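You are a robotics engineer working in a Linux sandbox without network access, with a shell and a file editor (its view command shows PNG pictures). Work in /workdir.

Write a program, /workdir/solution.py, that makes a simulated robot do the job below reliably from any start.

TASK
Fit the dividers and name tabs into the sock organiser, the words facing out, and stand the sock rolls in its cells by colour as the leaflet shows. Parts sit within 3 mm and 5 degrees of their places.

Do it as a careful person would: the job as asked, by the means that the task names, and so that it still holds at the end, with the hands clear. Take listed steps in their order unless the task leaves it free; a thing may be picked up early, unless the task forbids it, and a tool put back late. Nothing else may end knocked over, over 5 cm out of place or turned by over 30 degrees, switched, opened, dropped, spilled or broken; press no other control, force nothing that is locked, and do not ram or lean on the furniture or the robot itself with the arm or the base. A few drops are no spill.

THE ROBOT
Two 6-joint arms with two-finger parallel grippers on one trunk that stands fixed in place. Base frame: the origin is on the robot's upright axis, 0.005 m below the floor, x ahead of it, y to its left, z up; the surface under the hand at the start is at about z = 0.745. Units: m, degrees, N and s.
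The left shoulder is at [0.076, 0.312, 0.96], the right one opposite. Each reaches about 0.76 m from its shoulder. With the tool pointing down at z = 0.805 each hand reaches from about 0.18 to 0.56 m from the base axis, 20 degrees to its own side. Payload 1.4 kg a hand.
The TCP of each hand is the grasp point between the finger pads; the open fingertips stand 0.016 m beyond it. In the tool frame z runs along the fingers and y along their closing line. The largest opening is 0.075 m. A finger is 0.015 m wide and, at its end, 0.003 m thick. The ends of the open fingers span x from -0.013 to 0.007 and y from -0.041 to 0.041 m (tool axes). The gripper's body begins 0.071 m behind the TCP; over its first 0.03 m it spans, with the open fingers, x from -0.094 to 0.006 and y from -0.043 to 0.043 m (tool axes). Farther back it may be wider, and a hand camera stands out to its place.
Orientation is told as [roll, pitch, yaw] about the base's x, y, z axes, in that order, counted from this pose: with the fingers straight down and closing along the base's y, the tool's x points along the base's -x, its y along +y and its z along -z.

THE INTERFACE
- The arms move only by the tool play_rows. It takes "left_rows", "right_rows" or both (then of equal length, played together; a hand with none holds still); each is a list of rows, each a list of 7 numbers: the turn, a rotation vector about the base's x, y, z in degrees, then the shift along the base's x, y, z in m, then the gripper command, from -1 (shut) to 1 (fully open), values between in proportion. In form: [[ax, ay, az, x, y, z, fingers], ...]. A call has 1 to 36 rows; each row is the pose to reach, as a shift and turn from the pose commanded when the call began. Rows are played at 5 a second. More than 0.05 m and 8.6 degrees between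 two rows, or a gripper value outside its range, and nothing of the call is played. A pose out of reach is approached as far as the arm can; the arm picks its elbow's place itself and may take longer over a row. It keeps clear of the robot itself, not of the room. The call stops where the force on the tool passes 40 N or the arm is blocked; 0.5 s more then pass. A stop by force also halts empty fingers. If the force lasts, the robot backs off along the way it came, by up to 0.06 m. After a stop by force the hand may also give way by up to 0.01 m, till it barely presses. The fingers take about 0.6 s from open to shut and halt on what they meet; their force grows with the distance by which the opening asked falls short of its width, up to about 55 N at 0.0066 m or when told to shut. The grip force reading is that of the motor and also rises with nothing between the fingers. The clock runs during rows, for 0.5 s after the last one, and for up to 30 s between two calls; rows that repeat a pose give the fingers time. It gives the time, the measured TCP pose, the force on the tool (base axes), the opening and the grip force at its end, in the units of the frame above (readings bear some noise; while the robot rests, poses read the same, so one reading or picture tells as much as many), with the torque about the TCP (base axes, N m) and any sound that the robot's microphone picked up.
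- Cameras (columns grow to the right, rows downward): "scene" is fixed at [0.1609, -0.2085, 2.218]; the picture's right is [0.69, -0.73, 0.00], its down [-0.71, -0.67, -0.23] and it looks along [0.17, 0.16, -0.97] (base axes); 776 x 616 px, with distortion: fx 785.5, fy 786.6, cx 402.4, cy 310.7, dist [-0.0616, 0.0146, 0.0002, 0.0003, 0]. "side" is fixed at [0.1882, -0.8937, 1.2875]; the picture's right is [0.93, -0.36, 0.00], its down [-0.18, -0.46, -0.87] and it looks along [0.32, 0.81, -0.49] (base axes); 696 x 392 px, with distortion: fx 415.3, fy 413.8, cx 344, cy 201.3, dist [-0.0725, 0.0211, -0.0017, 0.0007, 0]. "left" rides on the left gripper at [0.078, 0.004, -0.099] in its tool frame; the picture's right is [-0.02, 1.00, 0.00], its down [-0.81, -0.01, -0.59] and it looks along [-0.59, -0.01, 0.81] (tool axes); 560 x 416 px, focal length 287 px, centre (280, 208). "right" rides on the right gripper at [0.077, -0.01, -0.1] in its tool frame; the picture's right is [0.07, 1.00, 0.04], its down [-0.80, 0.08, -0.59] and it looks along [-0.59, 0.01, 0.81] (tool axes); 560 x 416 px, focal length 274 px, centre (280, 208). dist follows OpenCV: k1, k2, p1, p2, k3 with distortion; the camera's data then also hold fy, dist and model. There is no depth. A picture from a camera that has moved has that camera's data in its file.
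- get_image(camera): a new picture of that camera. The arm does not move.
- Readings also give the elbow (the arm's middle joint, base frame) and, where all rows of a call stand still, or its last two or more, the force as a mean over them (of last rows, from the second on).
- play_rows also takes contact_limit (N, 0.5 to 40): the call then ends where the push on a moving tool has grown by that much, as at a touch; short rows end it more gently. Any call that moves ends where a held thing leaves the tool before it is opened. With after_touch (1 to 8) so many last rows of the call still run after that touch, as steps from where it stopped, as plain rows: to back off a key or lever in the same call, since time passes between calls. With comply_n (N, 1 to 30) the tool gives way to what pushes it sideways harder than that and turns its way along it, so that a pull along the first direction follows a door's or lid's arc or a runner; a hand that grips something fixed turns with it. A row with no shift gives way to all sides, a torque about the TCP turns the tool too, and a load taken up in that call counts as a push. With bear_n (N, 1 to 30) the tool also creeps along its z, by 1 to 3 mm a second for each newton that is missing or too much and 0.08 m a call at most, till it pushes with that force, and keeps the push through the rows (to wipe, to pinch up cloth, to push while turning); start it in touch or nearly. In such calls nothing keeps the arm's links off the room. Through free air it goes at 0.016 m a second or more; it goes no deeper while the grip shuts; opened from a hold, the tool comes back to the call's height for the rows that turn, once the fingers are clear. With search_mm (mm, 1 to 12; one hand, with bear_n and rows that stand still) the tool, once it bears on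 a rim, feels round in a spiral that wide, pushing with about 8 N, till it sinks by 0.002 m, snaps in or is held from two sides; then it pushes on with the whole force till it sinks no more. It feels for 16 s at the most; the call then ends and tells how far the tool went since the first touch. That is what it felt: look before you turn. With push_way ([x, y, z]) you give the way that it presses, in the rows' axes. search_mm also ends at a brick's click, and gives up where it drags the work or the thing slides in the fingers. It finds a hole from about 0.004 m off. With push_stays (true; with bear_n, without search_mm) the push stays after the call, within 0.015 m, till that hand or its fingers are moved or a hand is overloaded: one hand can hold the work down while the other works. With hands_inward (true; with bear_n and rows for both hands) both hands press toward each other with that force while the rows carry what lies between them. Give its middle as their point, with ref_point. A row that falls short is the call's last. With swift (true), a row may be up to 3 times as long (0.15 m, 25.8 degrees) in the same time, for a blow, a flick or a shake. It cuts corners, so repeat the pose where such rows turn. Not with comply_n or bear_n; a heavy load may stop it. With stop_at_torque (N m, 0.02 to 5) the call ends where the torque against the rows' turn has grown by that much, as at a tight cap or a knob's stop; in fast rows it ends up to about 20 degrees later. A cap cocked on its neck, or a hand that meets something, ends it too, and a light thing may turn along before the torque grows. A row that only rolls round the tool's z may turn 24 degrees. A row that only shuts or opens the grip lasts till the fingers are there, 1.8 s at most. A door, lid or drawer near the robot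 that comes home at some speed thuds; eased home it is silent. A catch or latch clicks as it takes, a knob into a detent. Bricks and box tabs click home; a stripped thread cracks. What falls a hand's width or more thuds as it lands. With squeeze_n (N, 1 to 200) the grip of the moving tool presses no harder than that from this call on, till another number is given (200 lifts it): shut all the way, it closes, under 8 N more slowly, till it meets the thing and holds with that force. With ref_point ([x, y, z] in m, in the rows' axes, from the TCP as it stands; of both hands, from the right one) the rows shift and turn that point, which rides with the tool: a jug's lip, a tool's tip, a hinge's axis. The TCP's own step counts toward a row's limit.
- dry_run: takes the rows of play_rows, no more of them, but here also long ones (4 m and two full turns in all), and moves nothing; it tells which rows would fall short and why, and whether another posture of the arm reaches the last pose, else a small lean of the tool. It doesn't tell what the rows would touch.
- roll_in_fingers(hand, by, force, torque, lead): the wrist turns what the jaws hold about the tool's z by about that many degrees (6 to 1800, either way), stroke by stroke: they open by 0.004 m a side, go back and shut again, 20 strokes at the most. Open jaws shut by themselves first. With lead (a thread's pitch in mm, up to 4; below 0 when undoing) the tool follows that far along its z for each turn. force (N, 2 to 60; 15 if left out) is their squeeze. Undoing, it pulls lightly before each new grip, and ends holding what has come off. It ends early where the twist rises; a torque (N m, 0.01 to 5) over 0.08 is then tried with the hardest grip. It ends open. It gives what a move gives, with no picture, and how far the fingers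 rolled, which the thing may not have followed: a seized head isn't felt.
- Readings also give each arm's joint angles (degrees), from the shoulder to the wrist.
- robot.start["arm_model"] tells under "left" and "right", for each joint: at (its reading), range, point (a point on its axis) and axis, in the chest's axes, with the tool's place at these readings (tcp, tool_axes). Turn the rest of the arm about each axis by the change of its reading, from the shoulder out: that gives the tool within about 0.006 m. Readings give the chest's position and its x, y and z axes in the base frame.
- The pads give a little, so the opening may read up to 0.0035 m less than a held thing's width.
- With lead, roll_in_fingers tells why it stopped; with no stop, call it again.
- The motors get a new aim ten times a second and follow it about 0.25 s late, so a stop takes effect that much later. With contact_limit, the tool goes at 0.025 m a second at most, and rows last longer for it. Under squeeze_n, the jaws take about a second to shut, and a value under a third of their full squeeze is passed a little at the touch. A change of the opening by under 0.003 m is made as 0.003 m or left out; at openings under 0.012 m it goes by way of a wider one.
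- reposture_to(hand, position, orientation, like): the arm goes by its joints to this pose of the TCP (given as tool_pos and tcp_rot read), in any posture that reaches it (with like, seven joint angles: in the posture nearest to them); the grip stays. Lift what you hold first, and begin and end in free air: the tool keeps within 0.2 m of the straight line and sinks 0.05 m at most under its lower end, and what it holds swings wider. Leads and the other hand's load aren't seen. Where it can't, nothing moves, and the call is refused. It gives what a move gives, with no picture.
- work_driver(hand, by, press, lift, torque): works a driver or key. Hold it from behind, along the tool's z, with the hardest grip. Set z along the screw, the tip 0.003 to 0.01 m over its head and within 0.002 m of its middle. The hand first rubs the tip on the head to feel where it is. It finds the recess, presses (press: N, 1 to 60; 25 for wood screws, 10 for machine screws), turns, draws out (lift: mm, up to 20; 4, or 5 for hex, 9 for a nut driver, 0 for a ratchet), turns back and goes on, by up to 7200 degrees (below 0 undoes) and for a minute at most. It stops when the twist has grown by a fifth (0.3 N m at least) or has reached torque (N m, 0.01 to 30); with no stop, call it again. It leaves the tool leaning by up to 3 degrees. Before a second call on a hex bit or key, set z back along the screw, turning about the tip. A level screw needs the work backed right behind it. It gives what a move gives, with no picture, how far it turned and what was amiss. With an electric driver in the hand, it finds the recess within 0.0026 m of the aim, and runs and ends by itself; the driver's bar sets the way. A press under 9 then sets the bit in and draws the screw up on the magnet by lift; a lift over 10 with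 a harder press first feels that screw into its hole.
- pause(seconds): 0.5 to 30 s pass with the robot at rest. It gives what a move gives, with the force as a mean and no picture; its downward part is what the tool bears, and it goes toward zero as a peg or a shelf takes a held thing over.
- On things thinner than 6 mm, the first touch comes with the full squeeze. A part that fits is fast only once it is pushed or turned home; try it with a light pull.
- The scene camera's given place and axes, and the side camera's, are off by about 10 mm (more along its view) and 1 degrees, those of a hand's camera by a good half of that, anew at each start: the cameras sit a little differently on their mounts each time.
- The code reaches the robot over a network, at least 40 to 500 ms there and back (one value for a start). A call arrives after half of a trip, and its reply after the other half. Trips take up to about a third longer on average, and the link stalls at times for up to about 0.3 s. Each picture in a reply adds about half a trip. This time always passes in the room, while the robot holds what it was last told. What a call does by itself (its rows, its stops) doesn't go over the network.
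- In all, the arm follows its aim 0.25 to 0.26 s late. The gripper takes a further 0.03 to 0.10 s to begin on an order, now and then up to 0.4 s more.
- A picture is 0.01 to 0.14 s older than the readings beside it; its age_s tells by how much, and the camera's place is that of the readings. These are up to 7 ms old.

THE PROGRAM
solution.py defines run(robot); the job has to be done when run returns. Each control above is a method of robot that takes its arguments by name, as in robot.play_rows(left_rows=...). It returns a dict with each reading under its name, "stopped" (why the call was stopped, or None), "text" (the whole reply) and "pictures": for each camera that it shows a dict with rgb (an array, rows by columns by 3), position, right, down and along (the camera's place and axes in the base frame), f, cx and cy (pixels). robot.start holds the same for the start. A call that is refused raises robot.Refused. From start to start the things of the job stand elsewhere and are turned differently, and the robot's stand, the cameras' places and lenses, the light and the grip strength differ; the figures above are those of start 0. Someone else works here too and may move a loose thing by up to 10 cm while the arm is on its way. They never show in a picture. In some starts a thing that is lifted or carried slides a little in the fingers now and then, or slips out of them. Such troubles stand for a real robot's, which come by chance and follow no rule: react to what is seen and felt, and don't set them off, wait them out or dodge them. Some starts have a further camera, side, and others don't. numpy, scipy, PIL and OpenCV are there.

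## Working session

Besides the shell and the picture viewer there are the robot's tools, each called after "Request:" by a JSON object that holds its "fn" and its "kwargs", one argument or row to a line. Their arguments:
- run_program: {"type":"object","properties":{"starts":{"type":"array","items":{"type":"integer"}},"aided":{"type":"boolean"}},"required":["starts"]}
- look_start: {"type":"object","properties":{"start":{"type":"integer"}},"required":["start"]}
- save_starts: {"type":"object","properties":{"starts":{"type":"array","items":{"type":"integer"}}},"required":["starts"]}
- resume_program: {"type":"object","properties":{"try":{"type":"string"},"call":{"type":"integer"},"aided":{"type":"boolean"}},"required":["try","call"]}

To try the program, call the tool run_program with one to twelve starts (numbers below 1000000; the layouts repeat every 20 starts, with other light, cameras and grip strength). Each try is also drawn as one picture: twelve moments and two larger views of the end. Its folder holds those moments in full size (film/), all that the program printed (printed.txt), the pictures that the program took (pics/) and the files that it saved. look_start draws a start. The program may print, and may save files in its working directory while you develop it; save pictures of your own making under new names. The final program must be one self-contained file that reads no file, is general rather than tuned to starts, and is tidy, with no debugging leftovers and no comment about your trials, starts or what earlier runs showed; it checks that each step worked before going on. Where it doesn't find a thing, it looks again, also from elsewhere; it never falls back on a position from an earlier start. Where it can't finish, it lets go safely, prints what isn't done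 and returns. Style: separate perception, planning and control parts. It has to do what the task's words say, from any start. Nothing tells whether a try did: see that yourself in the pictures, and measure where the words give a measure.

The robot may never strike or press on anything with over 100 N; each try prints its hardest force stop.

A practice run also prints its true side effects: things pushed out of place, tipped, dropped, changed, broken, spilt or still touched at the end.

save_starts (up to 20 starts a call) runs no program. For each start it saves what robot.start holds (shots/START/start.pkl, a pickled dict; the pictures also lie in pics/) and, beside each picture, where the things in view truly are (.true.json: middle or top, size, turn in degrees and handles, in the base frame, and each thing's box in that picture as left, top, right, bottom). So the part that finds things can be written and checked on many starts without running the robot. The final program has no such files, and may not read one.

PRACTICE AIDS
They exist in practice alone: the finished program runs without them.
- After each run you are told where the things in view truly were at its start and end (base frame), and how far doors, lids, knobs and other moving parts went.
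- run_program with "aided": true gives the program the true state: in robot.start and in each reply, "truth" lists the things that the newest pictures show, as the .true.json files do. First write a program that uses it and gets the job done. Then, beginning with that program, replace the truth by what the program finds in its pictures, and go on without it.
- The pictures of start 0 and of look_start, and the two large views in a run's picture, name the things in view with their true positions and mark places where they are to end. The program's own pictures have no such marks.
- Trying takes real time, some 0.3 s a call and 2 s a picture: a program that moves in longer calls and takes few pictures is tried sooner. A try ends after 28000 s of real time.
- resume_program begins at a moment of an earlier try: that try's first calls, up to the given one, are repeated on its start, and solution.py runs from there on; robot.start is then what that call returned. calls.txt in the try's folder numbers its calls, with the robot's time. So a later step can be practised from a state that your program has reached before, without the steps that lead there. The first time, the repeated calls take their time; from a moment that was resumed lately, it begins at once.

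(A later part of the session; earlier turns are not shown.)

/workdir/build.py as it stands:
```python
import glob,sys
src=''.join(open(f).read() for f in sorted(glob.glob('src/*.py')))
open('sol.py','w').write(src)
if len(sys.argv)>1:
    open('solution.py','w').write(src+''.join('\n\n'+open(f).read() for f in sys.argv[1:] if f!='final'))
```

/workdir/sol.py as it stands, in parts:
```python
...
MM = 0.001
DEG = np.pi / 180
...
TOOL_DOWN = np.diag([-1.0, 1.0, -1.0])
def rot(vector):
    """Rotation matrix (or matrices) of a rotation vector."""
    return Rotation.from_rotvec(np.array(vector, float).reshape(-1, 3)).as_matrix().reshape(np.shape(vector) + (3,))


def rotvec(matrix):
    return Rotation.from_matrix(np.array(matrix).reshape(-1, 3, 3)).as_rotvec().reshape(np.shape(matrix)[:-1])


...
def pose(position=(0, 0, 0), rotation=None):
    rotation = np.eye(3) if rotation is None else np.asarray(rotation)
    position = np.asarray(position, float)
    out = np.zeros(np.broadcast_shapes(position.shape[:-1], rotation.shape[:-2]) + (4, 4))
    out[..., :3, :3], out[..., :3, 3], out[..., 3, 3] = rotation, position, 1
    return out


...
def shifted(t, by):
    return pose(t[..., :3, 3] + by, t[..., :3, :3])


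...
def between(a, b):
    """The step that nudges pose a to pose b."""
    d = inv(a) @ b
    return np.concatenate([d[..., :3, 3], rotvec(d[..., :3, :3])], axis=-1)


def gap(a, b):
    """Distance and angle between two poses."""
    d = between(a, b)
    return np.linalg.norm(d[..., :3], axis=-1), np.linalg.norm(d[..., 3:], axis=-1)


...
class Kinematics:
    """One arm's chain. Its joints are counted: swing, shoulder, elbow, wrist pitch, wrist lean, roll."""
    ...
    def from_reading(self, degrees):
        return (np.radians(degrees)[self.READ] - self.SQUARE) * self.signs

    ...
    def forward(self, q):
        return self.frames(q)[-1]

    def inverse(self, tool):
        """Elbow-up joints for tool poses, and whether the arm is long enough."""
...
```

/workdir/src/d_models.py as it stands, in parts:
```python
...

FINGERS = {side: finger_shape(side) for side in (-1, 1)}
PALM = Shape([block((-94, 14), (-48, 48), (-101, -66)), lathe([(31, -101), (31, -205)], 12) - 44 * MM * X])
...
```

View /workdir/v/a.png

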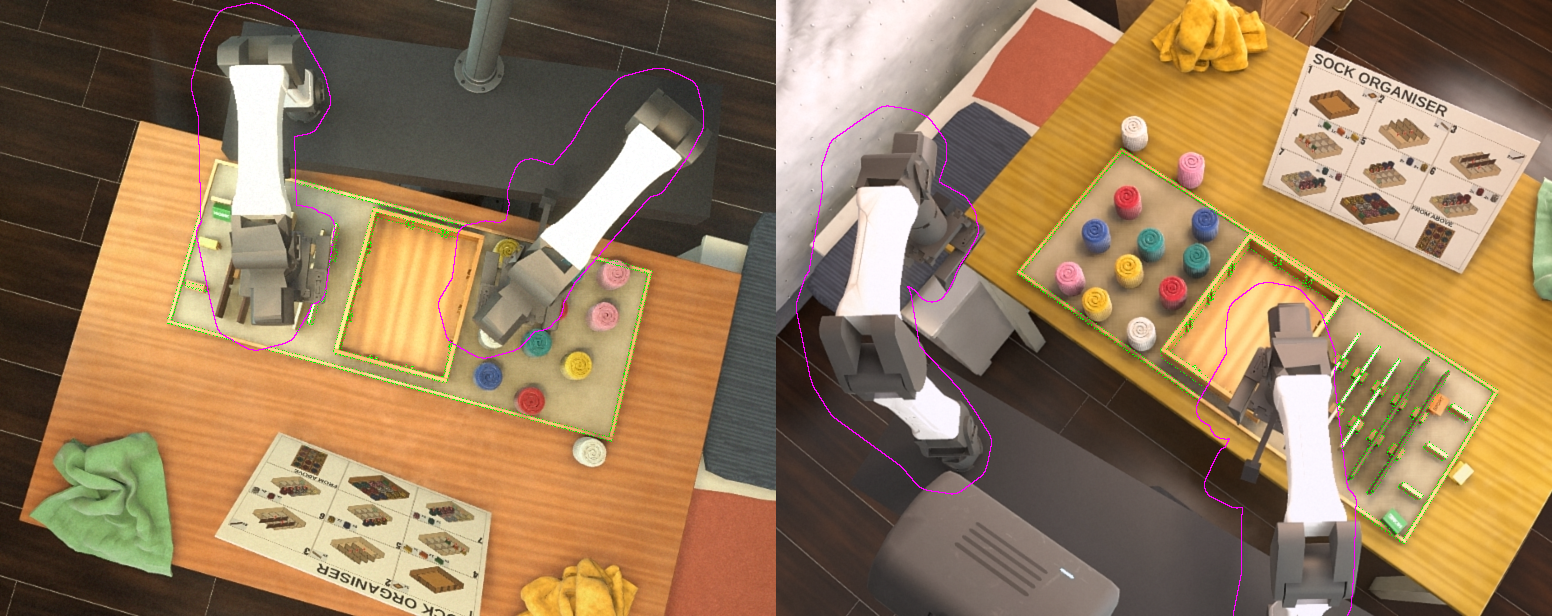

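```bash
cd /workdir; cat > src/k_arm.py <<'E'
# =============================================================================
# Control: the arms
# =============================================================================

class Setback(Exception):
    """A step didn't go as planned; the job looks again and makes a new plan."""


class Arm:
    """Moves one arm by its joints' readings and tells where its tool truly is."""

    ROWS_PER_CALL = 36
    SLACK = 0.15 * DEG

    def __init__(self, robot, side):
        self.robot, self.side, self.reply = robot, side, robot.start
        self.kinematics = Kinematics(robot.start, side)
        self.calibration = None
        self.q = self.aim = self.kinematics.inverse(self.read_tool)[0]
        self.play = np.zeros(6)
        self.grip = self.opening

    def __str__(self):
        return f"{self.side} hand"

    def reading(self, name):
        return self.reply[f"{self.side}_{name}"]

    @property
    def read_tool(self):
        turn = Rotation.from_euler("xyz", self.reading("tcp_rot"), degrees=True).as_matrix()
        return pose(self.reading("tool_pos"), turn @ TOOL_DOWN)

    @property
    def tool(self):
        return self.calibration.tool(self.q, self.play)

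    @property
    def opening(self):
        return self.reading("width")

    def _note(self, reply):
        self.reply = reply
        coarse = self.kinematics.from_reading(self.reading("joint angles"))
        tools = self.kinematics.forward(coarse + np.vstack([np.zeros(6), np.eye(6)]) * 0.1 * DEG)
        scale = np.repeat([0.1 * MM, 0.1 * DEG], 3)
        change = (between(tools[0], tools[1:]) / scale).T
        fine = np.linalg.solve(change.T @ change + 0.3 * np.eye(6), change.T @ (between(tools[0], self.read_tool) / scale))
        q = coarse + fine * 0.1 * DEG
        self.q, self.play = q, np.clip(self.play + (q - self.q) / self.SLACK, -1, 1)

    def send(self, aims, **options):
        """Plays one row for each joint vector; gives the reason if the call was stopped."""
        aims = np.atleast_2d(aims)
        for first in range(0, len(aims), self.ROWS_PER_CALL):
            batch = aims[first:first + self.ROWS_PER_CALL]
            start, tools = self.kinematics.forward(self.aim), self.kinematics.forward(batch)
            rows = np.c_[rotvec(tools[:, :3, :3] @ start[:3, :3].T) / DEG, tools[:, :3, 3] - start[:3, 3],
                         np.full(len(batch), np.clip(2 * self.grip / WIDEST - 1, -1, 1))]
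            self._note(self.robot.play_rows(**{f"{self.side}_rows": rows.tolist()}, **options))
            self.aim = batch[-1]
            if self.reply["stopped"]:
                self.aim = self.q
                return self.reply["stopped"]
        return None

    def paced(self, way, step=0.03, turn=7 * DEG):
        """Joint vectors along a way, so close together that the tool keeps to these steps."""
        way = np.vstack([self.aim, way])
        fine = np.concatenate([np.linspace(a, b, 40, endpoint=False) for a, b in zip(way, way[1:])] + [way[-1:]])
        tools = self.kinematics.forward(fine)
        distances, angles = gap(tools[:-1], tools[1:])
        joints = np.abs(np.diff(fine, axis=0)).max(axis=1)
        clock = np.r_[0, np.cumsum(np.max([distances / step, angles / turn, joints / turn], axis=0) + 1e-9)]
        ticks = np.linspace(0, clock[-1], int(np.ceil(clock[-1])) + 1)[1:]
        return np.stack([np.interp(ticks, clock, joint) for joint in fine.T], axis=1)


E
sed -i 's/^FINGERS = /WIDEST = 0.075\nFINGERS = /' src/d_models.py
cat > ex3.py <<'E'
np.set_printoptions(precision=2,suppress=True,linewidth=170,floatmode='fixed')
def run(robot):
    a=Arm(robot,'right');k=a.kinematics
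    T=pose((0.47,-0.05,0.89),rot(X*10*DEG)@rot(Z*90*DEG)@TOOL_DOWN);q=k.inverse(T)[0]
    def show(n,q=q): print(n,(a.q-q)/DEG,(a.read_tool-k.forward(q))[:3,3]/MM)
    a.send(a.paced(q));show('arrive')
    for _ in range(3): a.send([q]*3);show('hold')
    d=np.array([1,1,-1,1,1,1])*DEG
    for sg in(1,-1):
      for n,back in((1,1.5),(3,1.5),(8,1.5),(3,3)):
        for r in range(3):
            a.send([q-sg*back*d]*3+list(np.linspace(q-sg*back*d,q,n+1)[1:])+[q]);show(f'appr {sg} {n} {back}')
    for per in(1,2):
      for sg in(1,-1,1):
        a.send([q+sg*d*A*(-1)**i for i,A in enumerate(np.linspace(1.2,0.1,32//per)) for _ in range(per)]+[q]);show(f'dither {per} {sg}')
    for sg in(1,-1):
      for A in(.2,.3,.4,.5,.6,.7,.8,1.,1.2):
        q0=a.q.copy();a.send([q0]*2);q0=a.q.copy();a.send([q0+sg*A*d]*2);show(f'step {sg*A:4}',q0)
      for A in(.3,.4,.5,.6,.7,.8,1.,1.2,1.5):
        q0=a.q.copy();a.send([q0]*2);q0=a.q.copy();a.send([q0+sg*A*d,q0]);show(f'pulse {sg*A:4}',q0)
    for v in(2,5,10):
        a.send(a.paced(k.inverse(shifted(T,Z*.06))[0],.01));
        for z in(.04,.02,0):
            qq=k.inverse(shifted(T,Z*z))[0];a.send(a.paced(qq,v*MM));show(f'down {v}',qq)
    a.grip=0.02;a.send([a.aim]);print(a.reply['text'])
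    a._note(robot.reposture_to(hand='right',position=a.reading('tool_pos'),orientation=a.reading('tcp_rot'),like=a.reading('joint angles')));show('repost');print(a.reply['t'])
E
python3 build.py ex3.py
```

```text
(no output)
```

Request:
{"fn": "run_program", "kwargs": {
  "starts": [4]
}}

```text
start 4: the program ran to its end; ended at 218 s after 120 calls; force stops 0; side effects: none; picture: runs/005_start4/film.png
truly, at the start (base frame, m): sock organiser middle [0.4, 0.093, 0.779], turned -85.0 degrees; short divider middle [0.414, -0.072, 0.775], turned -176.0 degrees; short divider middle [0.418, -0.113, 0.775], turned -175.0 degrees; short divider middle [0.422, -0.155, 0.775], turned -175.0 degrees; long divider middle [0.425, -0.197, 0.775], turned -175.0 degrees; long divider middle [0.429, -0.239, 0.775], turned -175.0 degrees; yellow name tab middle [0.434, -0.296, 0.771], turned -85.0 degrees; orange name tab middle [0.518, -0.288, 0.771], turned -85.0 degrees; green name tab middle [0.349, -0.303, 0.771], turned -85.0 degrees; yellow sock roll middle [0.263, 0.338, 0.784], turned 170.0 degrees; yellow sock roll middle [0.339, 0.433, 0.784], turned -159.0 degrees; blue sock roll middle [0.496, 0.422, 0.784], turned 99.0 degrees; blue sock roll middle [0.35, 0.329, 0.784], turned -102.0 degrees; white sock roll middle [0.266, 0.231, 0.784], turned -93.0 degrees; white sock roll middle [0.408, 0.369, 0.784], turned -143.0 degrees; red sock roll middle [0.269, 0.427, 0.784], turned 106.0 degrees
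truly, at the end (base frame, m): sock organiser middle [0.4, 0.093, 0.779], turned -85.0 degrees; short divider middle [0.414, -0.072, 0.775], turned -176.0 degrees; short divider middle [0.418, -0.113, 0.775], turned -175.0 degrees; short divider middle [0.422, -0.155, 0.775], turned -175.0 degrees; long divider middle [0.425, -0.197, 0.775], turned -175.0 degrees; long divider middle [0.429, -0.239, 0.775], turned -175.0 degrees; yellow name tab middle [0.434, -0.296, 0.771], turned -85.0 degrees; orange name tab middle [0.518, -0.288, 0.771], turned -85.0 degrees; green name tab middle [0.349, -0.303, 0.771], turned -85.0 degrees; yellow sock roll middle [0.263, 0.338, 0.784], turned 170.0 degrees; yellow sock roll middle [0.339, 0.433, 0.784], turned -159.0 degrees; blue sock roll middle [0.496, 0.422, 0.784], turned 99.0 degrees; blue sock roll middle [0.35, 0.329, 0.784], turned -102.0 degrees; white sock roll middle [0.266, 0.231, 0.784], turned -93.0 degrees; white sock roll middle [0.408, 0.369, 0.784], turned -143.0 degrees; red sock roll middle [0.269, 0.427, 0.784], turned 106.0 degrees
-0.28 -0.20 -0.36] [ 1.80 -2.20 -0.30]
step -0.6 [-0.46 -0.09  0.18 -0.23 -0.21 -0.26] [ 2.71 -3.39 -0.10]
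step -0.7 [-0.62 -0.29  0.69 -0.66 -0.51 -0.25] [ 4.00 -5.20 -0.70]
step -0.8 [-0.60 -0.27  1.02 -0.75 -0.56 -0.55] [ 2.91 -5.90 -2.19]
step -1.0 [-0.77 -0.29  0.80 -0.74 -0.73 -0.70] [ 4.50 -7.00 -1.10]
step -1.2 [-1.12 -0.93  1.45 -1.27 -0.94 -0.73] [ 6.70 -9.80  1.20]
pulse -0.3 [ 0.03  0.05 -0.44  0.11 -0.04  0.02] [1.09 0.90 1.50]
pulse -0.4 [ 0.07  0.01  0.02 -0.08 -0.08 -0.05] [-0.01  0.40 -0.20]
pulse -0.5 [-0.00 -0.00 -0.08  0.17 -0.03 -0.06] [-0.30 -0.30  0.40]
pulse -0.6 [ 0.08 -0.01  0.02  0.13 -0.13 -0.27] [-0.89 -0.09  0.00]
pulse -0.7 [ 0.03 -0.26  0.24  0.07 -0.09 -0.22] [-0.90 -0.50  1.10]
pulse -0.8 [ 0.01 -0.30  0.55 -0.17 -0.21 -0.31] [-0.90 -1.10  0.10]
pulse -1.0 [-0.18 -0.02 -0.04  0.11 -0.18 -0.11] [ 0.81 -1.90  0.40]
pulse -1.2 [-0.19  0.07 -0.47  0.51  0.04  0.00] [ 0.50 -1.40  1.50]
pulse -1.5 [-0.13 -0.28  0.56 -0.19 -0.19 -0.17] [-0.20 -2.00 -0.10]
down 2 [-0.05  0.89  3.41 -3.35  0.51  0.70] [  2.00   2.20 -21.90]
down 2 [ 0.02  1.98  1.63 -2.51  0.48  0.64] [  1.70   2.70 -23.20]
down 2 [-0.01  2.17  1.22 -2.50  0.47  0.63] [  1.90   2.50 -23.00]
down 5 [-0.02  1.03  3.63 -3.44  0.53  0.70] [  1.40   2.20 -24.00]
down 5 [ 0.07  1.73  2.12 -2.83  0.54  0.67] [  1.20   3.10 -23.40]
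down 5 [ 0.03  2.16  1.24 -2.44  0.50  0.61] [  1.40   2.70 -23.00]
down 10 [ 0.10  1.24  3.35 -3.46  0.52  0.67] [  1.60   3.50 -24.50]
down 10 [ 0.02  1.83  2.03 -2.80  0.48  0.64] [  1.60   2.60 -23.80]
down 10 [-0.01  2.31  0.86 -2.32  0.53  0.63] [  2.30   2.90 -22.60]
t: 216.8
left_tool_pos: [0.2687, 0.1998, 1.033]
left_tcp_rot: [0.1, -0.2, 0.0]
left_force: [0.1, 0.7, 0.4]
left_mean force: [0.27, 0.13, -0.04]
left_wrist_torque: [-0.02, 0.03, 0.0]
left_width: 0.075
left_finger_force: 0.0
left_joint angles: [21.7, 0.8, 0.0, 91.7, 87.4, 90.1, 21.7]
left_elbow: [0.082, 0.2911, 1.2239]
right_tool_pos: [0.4714, -0.0471, 0.8654]
right_tcp_rot: [0.7, -9.9, 90.6]
right_force: [1.6, 0.6, 0.0]
right_mean force: [1.63, 0.84, -0.38]
right_wrist_torque: [0.04, -0.01, 0.01]
right_width: 0.0203
right_finger_force: 0.1
right_joint angles: [32.9, 54.2, 0.0, 50.4, 70.6, 81.2, -57.4]
right_elbow: [0.257, -0.1729, 1.1141]
right joints allow a turn about the tool's z of: [180.0, -60.0]
chest position: [0.0001, -0.0001, 0.96]
chest axes: [[1.0, 0.0, 0.0], [0.0, 1.0, 0.0], [0.0, 0.0, 1.0]]
repost [ 0.05  1.86  2.44 -3.44  0.44  0.59] [  1.00   2.40 -25.90]
217.8
```

```bash
cd /workdir; grep -v -e ^left -e ^chest runs/005*/printed.txt
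```

```text
arrive [-0.02 -0.44  0.47 -0.02  0.01  0.12] [-0.90 -0.80  1.50]
hold [ 0.02 -0.43  0.40 -0.09 -0.09  0.07] [-0.50 -0.50  1.70]
hold [ 0.02 -0.43  0.40 -0.09 -0.09  0.07] [-0.50 -0.50  1.70]
hold [ 0.02 -0.43  0.40 -0.09 -0.09  0.07] [-0.50 -0.50  1.70]
appr 1 1 1.5 [-0.21 -0.49  0.15 -0.02 -0.21 -0.12] [ 1.20 -2.00  3.30]
appr 1 1 1.5 [-0.15 -0.41  0.05 -0.05 -0.28 -0.10] [ 1.40 -1.50  3.10]
appr 1 1 1.5 [-0.29 -0.52  0.29  0.10 -0.11 -0.14] [ 0.50 -2.90  2.90]
appr 1 3 1.5 [-0.22 -0.15 -0.25  0.08 -0.08  0.06] [ 1.80 -1.30  2.30]
appr 1 3 1.5 [-0.14  0.09 -0.34  0.15 -0.19  0.10] [ 1.50 -1.10  0.80]
appr 1 3 1.5 [-0.19 -0.28  0.09 -0.23 -0.20  0.04] [ 2.00 -1.30  1.90]
appr 1 8 1.5 [-0.13  0.04  0.38 -0.44 -0.39 -0.27] [ 1.20 -1.70 -1.90]
appr 1 8 1.5 [-0.07 -0.67  0.78 -0.62 -0.21 -0.39] [ 0.60 -0.90  2.00]
appr 1 8 1.5 [-0.21 -0.46  0.32 -0.34 -0.06 -0.05] [ 1.60 -1.30  2.30]
appr 1 3 3 [-0.01 -0.49  0.72 -0.46 -0.27 -0.23] [-0.00 -0.90  0.80]
appr 1 3 3 [-0.21 -0.36  0.44 -0.47 -0.15 -0.15] [ 1.60 -1.50  1.00]
appr 1 3 3 [-0.23 -0.68  0.76 -0.66 -0.02 -0.13] [ 1.40 -1.40  2.10]
appr -1 1 1.5 [ 0.12 -0.08  1.21 -0.85  0.31  0.13] [-1.90  1.00 -4.70]
appr -1 1 1.5 [ 0.15  0.45  0.14 -0.07  0.35  0.13] [-1.80  1.50 -4.30]
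appr -1 1 1.5 [ 0.18  1.22 -0.81  0.60  0.21  0.26] [-1.60  1.40 -6.30]
appr -1 3 1.5 [ 0.12  0.84 -0.90  0.57  0.35  0.45] [-0.60  1.80 -2.90]
appr -1 3 1.5 [ 0.04  0.48 -0.09  0.04  0.30  0.35] [-0.70  0.80 -3.50]
appr -1 3 1.5 [0.01 0.42 0.00 0.23 0.19 0.40] [-1.30 -0.30 -3.40]
appr -1 8 1.5 [ 0.21  0.60 -0.28  0.25  0.15  0.28] [-1.50  1.50 -3.60]
appr -1 8 1.5 [0.14 0.38 0.07 0.10 0.33 0.23] [-2.00  1.20 -3.40]
appr -1 8 1.5 [ 0.26  0.57 -0.75  0.45 -0.04  0.09] [-0.70  2.00 -1.30]
appr -1 3 3 [ 0.19  0.48 -0.41  0.38  0.31  0.39] [-1.50  1.80 -2.10]
appr -1 3 3 [ 0.16  0.09  0.45 -0.12  0.28  0.31] [-2.10  1.10 -2.70]
appr -1 3 3 [ 0.08  0.61 -0.23  0.12  0.33  0.10] [-1.10  1.20 -4.00]
dither 1 1 [ 0.02 -0.02 -0.17  0.20  0.05 -0.00] [-0.30  0.20  0.90]
dither 1 -1 [-0.11  0.12  0.18 -0.13  0.05  0.14] [ 0.20 -0.80 -1.80]
dither 1 1 [-0.10  0.15  0.43 -0.24  0.00  0.05] [-0.30 -1.20 -3.10]
dither 2 1 [ 0.09  0.06 -0.38  0.28  0.01  0.12] [-0.10  0.80  1.20]
dither 2 -1 [ 0.06 -0.33  0.11  0.07 -0.07 -0.07] [-0.50  0.10  2.20]
dither 2 1 [ 0.18  0.00  0.20  0.03 -0.07  0.06] [-1.40  0.60 -0.90]
step  0.2 [ 0.08 -0.00  0.09  0.01  0.01  0.21] [-0.59  0.41 -0.40]
step  0.3 [ 0.14  0.26 -0.67  0.48  0.22 -0.02] [-0.71  1.70  0.80]
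step  0.4 [ 0.26  0.23 -0.56  0.54  0.25  0.36] [-1.59  2.31  0.60]
step  0.5 [ 0.44 -0.02  0.18 -0.00  0.23  0.37] [-2.60  3.30 -0.70]
step  0.6 [ 0.52  0.10 -0.22  0.33  0.27  0.31] [-3.10  4.00  0.10]
step  0.7 [ 0.52  0.26 -0.32  0.57  0.61  0.74] [-4.09  4.31 -0.80]
step  0.8 [ 0.64  0.28 -0.26  0.68  0.70  0.66] [-5.50  4.90 -1.20]
step  1.0 [ 0.76  0.12 -0.26  0.45  0.72  0.91] [-5.00  6.40  0.10]
step  1.2 [1.11 0.31 0.03 0.37 0.94 0.75] [-8.21  8.50 -2.60]
pulse  0.3 [-0.10 -0.04  0.77 -0.46 -0.03  0.04] [-0.30 -1.40 -3.00]
pulse  0.4 [ 0.07 -0.10  0.44 -0.16  0.09  0.05] [-1.30  0.10 -1.10]
pulse  0.5 [-0.09  0.21 -0.73  0.48  0.07  0.10] [0.91 0.00 1.50]
pulse  0.6 [-0.09  0.11 -0.20  0.15  0.25  0.12] [ 0.10 -0.00 -0.00]
pulse  0.7 [ 0.00  0.03 -0.09  0.09  0.22  0.22] [-0.30  0.50  0.10]
pulse  0.8 [-0.06  0.13  0.31 -0.21  0.16  0.31] [-0.21 -0.31 -2.40]
pulse  1.0 [-0.06  0.40 -0.02  0.11  0.26  0.37] [-0.70 -0.30 -3.10]
pulse  1.2 [-0.04  0.33 -0.41  0.43  0.28  0.40] [-0.50  0.10 -0.80]
pulse  1.5 [-0.10  0.87 -0.47  0.22  0.41  0.47] [-0.20  0.20 -4.90]
step -0.2 [-0.19  0.33 -0.86  0.17 -0.03 -0.07] [2.80 0.10 0.90]
step -0.3 [-0.13 -0.11  0.33 -0.47 -0.22 -0.13] [ 1.60 -0.90 -0.60]
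step -0.4 [-0.26 -0.08 -0.18 -0.09 -0.21 -0.19] [ 2.60 -1.50  1.40]
step -0.5 [-0.29 -0.09  0.22 -0.28 -0.20 -0.36] [ 1.80 -2.20 -0.30]
step -0.6 [-0.46 -0.09  0.18 -0.23 -0.21 -0.26] [ 2.71 -3.39 -0.10]
step -0.7 [-0.62 -0.29  0.69 -0.66 -0.51 -0.25] [ 4.00 -5.20 -0.70]
step -0.8 [-0.60 -0.27  1.02 -0.75 -0.56 -0.55] [ 2.91 -5.90 -2.19]
step -1.0 [-0.77 -0.29  0.80 -0.74 -0.73 -0.70] [ 4.50 -7.00 -1.10]
step -1.2 [-1.12 -0.93  1.45 -1.27 -0.94 -0.73] [ 6.70 -9.80  1.20]
pulse -0.3 [ 0.03  0.05 -0.44  0.11 -0.04  0.02] [1.09 0.90 1.50]
pulse -0.4 [ 0.07  0.01  0.02 -0.08 -0.08 -0.05] [-0.01  0.40 -0.20]
pulse -0.5 [-0.00 -0.00 -0.08  0.17 -0.03 -0.06] [-0.30 -0.30  0.40]
pulse -0.6 [ 0.08 -0.01  0.02  0.13 -0.13 -0.27] [-0.89 -0.09  0.00]
pulse -0.7 [ 0.03 -0.26  0.24  0.07 -0.09 -0.22] [-0.90 -0.50  1.10]
pulse -0.8 [ 0.01 -0.30  0.55 -0.17 -0.21 -0.31] [-0.90 -1.10  0.10]
pulse -1.0 [-0.18 -0.02 -0.04  0.11 -0.18 -0.11] [ 0.81 -1.90  0.40]
pulse -1.2 [-0.19  0.07 -0.47  0.51  0.04  0.00] [ 0.50 -1.40  1.50]
pulse -1.5 [-0.13 -0.28  0.56 -0.19 -0.19 -0.17] [-0.20 -2.00 -0.10]
down 2 [-0.05  0.89  3.41 -3.35  0.51  0.70] [  2.00   2.20 -21.90]
down 2 [ 0.02  1.98  1.63 -2.51  0.48  0.64] [  1.70   2.70 -23.20]
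down 2 [-0.01  2.17  1.22 -2.50  0.47  0.63] [  1.90   2.50 -23.00]
down 5 [-0.02  1.03  3.63 -3.44  0.53  0.70] [  1.40   2.20 -24.00]
down 5 [ 0.07  1.73  2.12 -2.83  0.54  0.67] [  1.20   3.10 -23.40]
down 5 [ 0.03  2.16  1.24 -2.44  0.50  0.61] [  1.40   2.70 -23.00]
down 10 [ 0.10  1.24  3.35 -3.46  0.52  0.67] [  1.60   3.50 -24.50]
down 10 [ 0.02  1.83  2.03 -2.80  0.48  0.64] [  1.60   2.60 -23.80]
down 10 [-0.01  2.31  0.86 -2.32  0.53  0.63] [  2.30   2.90 -22.60]
t: 216.8
right_tool_pos: [0.4714, -0.0471, 0.8654]
right_tcp_rot: [0.7, -9.9, 90.6]
right_force: [1.6, 0.6, 0.0]
right_mean force: [1.63, 0.84, -0.38]
right_wrist_torque: [0.04, -0.01, 0.01]
right_width: 0.0203
right_finger_force: 0.1
right_joint angles: [32.9, 54.2, 0.0, 50.4, 70.6, 81.2, -57.4]
right_elbow: [0.257, -0.1729, 1.1141]
right joints allow a turn about the tool's z of: [180.0, -60.0]
repost [ 0.05  1.86  2.44 -3.44  0.44  0.59] [  1.00   2.40 -25.90]
217.8
```

```bash
cd /workdir && ls && cat build.py && wc -l src/* && cat src/a_geom.py src/b_kin.py src/c_shape.py
```

```text
ba.py
build.py
ex1.py
ex2.py
ex3.py
ex_base.py
kin0.py
lib0.py
lib1.py
pics
runs
shots
sol.py
solution.py
src
start0
t1.py
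t10.py
t2.py
t3.py
t4.py
t5.py
t6.py
t7.py
t8.py
t9.py
v
import glob,sys
src=''.join(open(f).read() for f in sorted(glob.glob('src/*.py')))
open('sol.py','w').write(src)
if len(sys.argv)>1:
    open('solution.py','w').write(src+''.join('\n\n'+open(f).read() for f in sys.argv[1:] if f!='final'))
   84 src/a_geom.py
   64 src/b_kin.py
  103 src/c_shape.py
   75 src/d_models.py
  237 src/e_fit.py
   20 src/f_find.py
   91 src/g_calib.py
   78 src/k_arm.py
  752 total
import itertools
from dataclasses import dataclass, field

import cv2
import numpy as np
from scipy import ndimage
from scipy.optimize import linear_sum_assignment
from scipy.spatial import ConvexHull
from scipy.spatial.transform import Rotation

# =============================================================================
# Geometry: poses are 4 x 4 matrices, lengths are metres, angles are radians
# =============================================================================

MM = 0.001
DEG = np.pi / 180
X, Y, Z = np.eye(3)
TOOL_DOWN = np.diag([-1.0, 1.0, -1.0])


def rot(vector):
    """Rotation matrix (or matrices) of a rotation vector."""
    return Rotation.from_rotvec(np.array(vector, float).reshape(-1, 3)).as_matrix().reshape(np.shape(vector) + (3,))


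def rotvec(matrix):
    return Rotation.from_matrix(np.array(matrix).reshape(-1, 3, 3)).as_rotvec().reshape(np.shape(matrix)[:-1])


def unit(v):
    return v / np.maximum(np.linalg.norm(v, axis=-1, keepdims=True), 1e-12)


def pose(position=(0, 0, 0), rotation=None):
    rotation = np.eye(3) if rotation is None else np.asarray(rotation)
    position = np.asarray(position, float)
    out = np.zeros(np.broadcast_shapes(position.shape[:-1], rotation.shape[:-2]) + (4, 4))
    out[..., :3, :3], out[..., :3, 3], out[..., 3, 3] = rotation, position, 1
    return out


def inv(t):
    back = np.swapaxes(t[..., :3, :3], -1, -2)
    return pose(-(back @ t[..., :3, 3:])[..., 0], back)


def apply(t, points):
    return np.asarray(points) @ t[:3, :3].T + t[:3, 3]


def shifted(t, by):
    return pose(t[..., :3, 3] + by, t[..., :3, :3])


def nudged(t, step):
    """The pose after a small shift and turn, both in its own axes."""
    return t @ pose(step[..., :3], rot(step[..., 3:]))


def between(a, b):
    """The step that nudges pose a to pose b."""
    d = inv(a) @ b
    return np.concatenate([d[..., :3, 3], rotvec(d[..., :3, :3])], axis=-1)


def gap(a, b):
    """Distance and angle between two poses."""
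    d = between(a, b)
    return np.linalg.norm(d[..., :3], axis=-1), np.linalg.norm(d[..., 3:], axis=-1)


def blend(a, b, fractions):
    """Poses on the straight way from a to b."""
    return nudged(a, np.asarray(fractions, float)[..., None] * between(a, b))


def heading(t):
    return np.arctan2(t[..., 1, 0], t[..., 0, 0])


def level(x, y, z, yaw):
    return pose((x, y, z), rot(Z * yaw))


class Kinematics:
    """One arm's chain. Its joints are counted: swing, shoulder, elbow, wrist pitch, wrist lean, roll."""

    READ = [0, 1, 3, 4, 5, 6]
    SQUARE = np.radians([0, 0, 90, 90, 90, 0])
    AXES = np.array([Z, Y, Y, Y, X, Z])

    def __init__(self, start, side):
        model = start["arm_model"][side]
        chest = pose(start["chest position"], np.array(start["chest axes"]).T)
        points, axes = np.array(model["point"])[self.READ], unit(np.array(model["axis"])[self.READ])
        moved, joints, signs = chest, [], []
        for point, axis, nominal, turn in zip(points, axes, self.AXES, self.SQUARE - np.radians(model["at"])[self.READ]):
            joints.append(apply(moved, point))
            signs.append(np.sign(moved[:3, :3] @ axis @ nominal))
            moved = moved @ pose(point, rot(axis * turn)) @ pose(-point)
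        self.signs = np.array(signs)
        self.limits = np.sort((np.radians(model["range"])[self.READ] - self.SQUARE[:, None]) * self.signs[:, None])
        joints = np.array(joints + [apply(moved, model["tcp"])])
        joints[:, 1] = joints[0, 1]
        joints[4, 0], joints[5, 2] = joints[5, 0], joints[4, 2]
        self.foot = joints[0]
        self.links = np.diff(joints, axis=0)

    def from_reading(self, degrees):
        return (np.radians(degrees)[self.READ] - self.SQUARE) * self.signs

    def frames(self, q):
        """The frame after each joint, then the tool's; q may be a stack of joint vectors."""
        q = np.asarray(q)
        out, t = [], pose(self.foot)
        for j in range(6):
            t = t @ pose(rotation=rot(q[..., j, None] * self.AXES[j]))
            out.append(t)
            t = t @ pose(self.links[j])
        return out + [t @ pose(rotation=TOOL_DOWN)]

    def forward(self, q):
        return self.frames(q)[-1]

    def inverse(self, tool):
        """Elbow-up joints for tool poses, and whether the arm is long enough."""
        turn = tool[..., :3, :3] @ TOOL_DOWN
        wrist = tool[..., :3, 3] - turn @ self.links[5] - self.foot
        swing = np.arctan2(wrist[..., 1], wrist[..., 0])
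        m = rot(-swing[..., None] * Z) @ turn
        pitch = np.arctan2(m[..., 0, 2], m[..., 2, 2])
        lean = -np.arcsin(np.clip(m[..., 1, 2], -1, 1))
        roll = np.arctan2(m[..., 1, 0], m[..., 1, 1])
        first, upper, fore, drop = (link[2] + 1j * link[0] for link in self.links[:4])
        span = wrist[..., 2] + 1j * np.hypot(wrist[..., 0], wrist[..., 1]) - first - drop * np.exp(1j * pitch)
        cosine = (abs(span) ** 2 - abs(upper) ** 2 - abs(fore) ** 2) / (2 * abs(upper) * abs(fore))
        bend = np.arccos(np.clip(cosine, -1, 1))
        elbow = bend - np.angle(fore / upper)
        shoulder = np.angle(span / (upper + fore * np.exp(1j * elbow)))
        q = np.stack([swing, shoulder, elbow, pitch - shoulder - elbow, lean, roll], axis=-1)
        return q, cosine < 1

    def room(self, q):
        """The angle left to the nearest joint limit, or (counted at a third) to full stretch."""
        to_limit = np.minimum(q - self.limits[:, 0], self.limits[:, 1] - q).min(axis=-1)
        return np.minimum(to_limit, (q[..., 2] + np.arctan2(self.links[2, 0], self.links[2, 2])) / 3)


def block(xs, ys, zs):
    """Corners of a box, from its bounds in millimetres."""
    return np.array(list(itertools.product(xs, ys, zs)), float) * MM


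def prism(outline, axis, bounds):
    """Corners of a flat outline drawn out along an axis, from millimetres."""
    return np.array([np.insert(np.array(p, float), axis, b) for p in outline for b in bounds]) * MM


def lathe(profile, sides=24):
    """Corners of a body turned about z, from (radius, height) pairs in millimetres."""
    angles = np.arange(sides) * 2 * np.pi / sides
    return np.array([(r * np.cos(a), r * np.sin(a), z) for r, z in profile for a in angles]) * MM


class Shape:
    """A rigid body made of convex pieces, with points sampled along its sharp edges."""

    SPACING = 1.0 * MM

    def __init__(self, pieces, lines=None, smooth=False):
        self.pieces, self.smooth = pieces, smooth
        hulls = [ConvexHull(p) for p in pieces]
        self.planes = [np.unique(h.equations.round(6), axis=0) for h in hulls]
        self.bounds = np.array([(p.min(axis=0), p.max(axis=0)) for p in pieces])
        self.corners = np.concatenate(pieces)
        self.faces = np.concatenate([h.points[h.simplices] for h in hulls])
        if not smooth:
            self._sample_edges(lines or [line for h in hulls for line in self._creases(h)])

    @staticmethod
    def _creases(hull):
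        for i, neighbours in enumerate(hull.neighbors):
            for j in neighbours:
                if j > i and hull.equations[i, :3] @ hull.equations[j, :3] < 0.95:
                    yield hull.points[np.intersect1d(hull.simplices[i], hull.simplices[j])]

    def _sample_edges(self, lines):
        points, tangents, owners = [], [], []
        for k, (a, b) in enumerate(lines):
            n = round(np.linalg.norm(b - a) / self.SPACING)
            if n >= 2:
                points.append(a + (np.arange(n)[:, None] + 0.5) / n * (b - a))
                tangents.append(np.tile(unit(b - a), (n, 1)))
                owners.append(np.full(n, k))
        points, tangents, owners = map(np.concatenate, (points, tangents, owners))
        u = unit(np.cross(tangents, (0.37, 0.59, 0.72)))
        v = np.cross(tangents, u)
        around = np.array([self.distance(points + 0.15 * MM * (np.cos(a) * u + np.sin(a) * v), MM) < 0
                           for a in np.arange(16) * np.pi / 8 + 0.1]).sum(axis=0)
        sharp = (around != 8) & (around != 16)
        self.points, self.tangents, self.owners = points[sharp], tangents[sharp], owners[sharp]
        self.ranks = np.arange(len(self.points)) * 0.618034 % 1

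    def skin(self, spacing):
        """Points that cover the surface."""
        points = []
        for a, b, c in self.faces:
            n = int(max(np.linalg.norm([b - a, c - b, a - c], axis=1)) / spacing * 2) + 2
            i, j = np.triu_indices(n)
            points.append(a + (i[:, None] * (c - b) + j[:, None] * (b - a)) / (n - 1))
        points = np.concatenate([self.corners] + ([] if self.smooth else [self.points]) + points)
        first = np.unique(np.floor(points / spacing), axis=0, return_index=True)[1]
        return np.unique(np.concatenate([self.corners, points[first]]), axis=0)

    def distance(self, points, limit):
        """How far points lie outside the body (negative inside), told up to a limit."""
        out = np.full(len(points), limit)
        near = np.flatnonzero(np.all((points > self.bounds[:, 0].min(axis=0) - limit)
                                     & (points < self.bounds[:, 1].max(axis=0) + limit), axis=1))
        close = points[near]
        for planes, (low, high) in zip(self.planes, self.bounds) if len(near) else ():
            hit = near[np.all((close > low - limit) & (close < high + limit), axis=1)]
            if len(hit):
                out[hit] = np.minimum(out[hit], (points[hit] @ planes[:, :3].T + planes[:, 3]).max(axis=1))
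        return out

    def hides(self, eye, points):
        """Which points the body hides from an eye."""
        rays = points - eye
        reach = 1 - 0.6 * MM / np.linalg.norm(rays, axis=1)
        hidden = np.zeros(len(points), bool)
        for planes in self.planes:
            rate = planes[:, :3] @ rays.T
            rate[rate == 0] = 1e-12
            at = -(planes[:, :3] @ eye + planes[:, 3] + 0.02 * MM)[:, None] / rate
            enter = np.where(rate < 0, at, 0).max(axis=0)
            hidden |= enter < np.minimum(np.where(rate > 0, at, 1).min(axis=0), reach)
        return hidden


@dataclass(eq=False)
class Thing:
    kind: str
    shape: Shape
    pose: np.ndarray
    colour: str = ""

    def __str__(self):
        return f"{self.colour} {self.kind}".strip()
```

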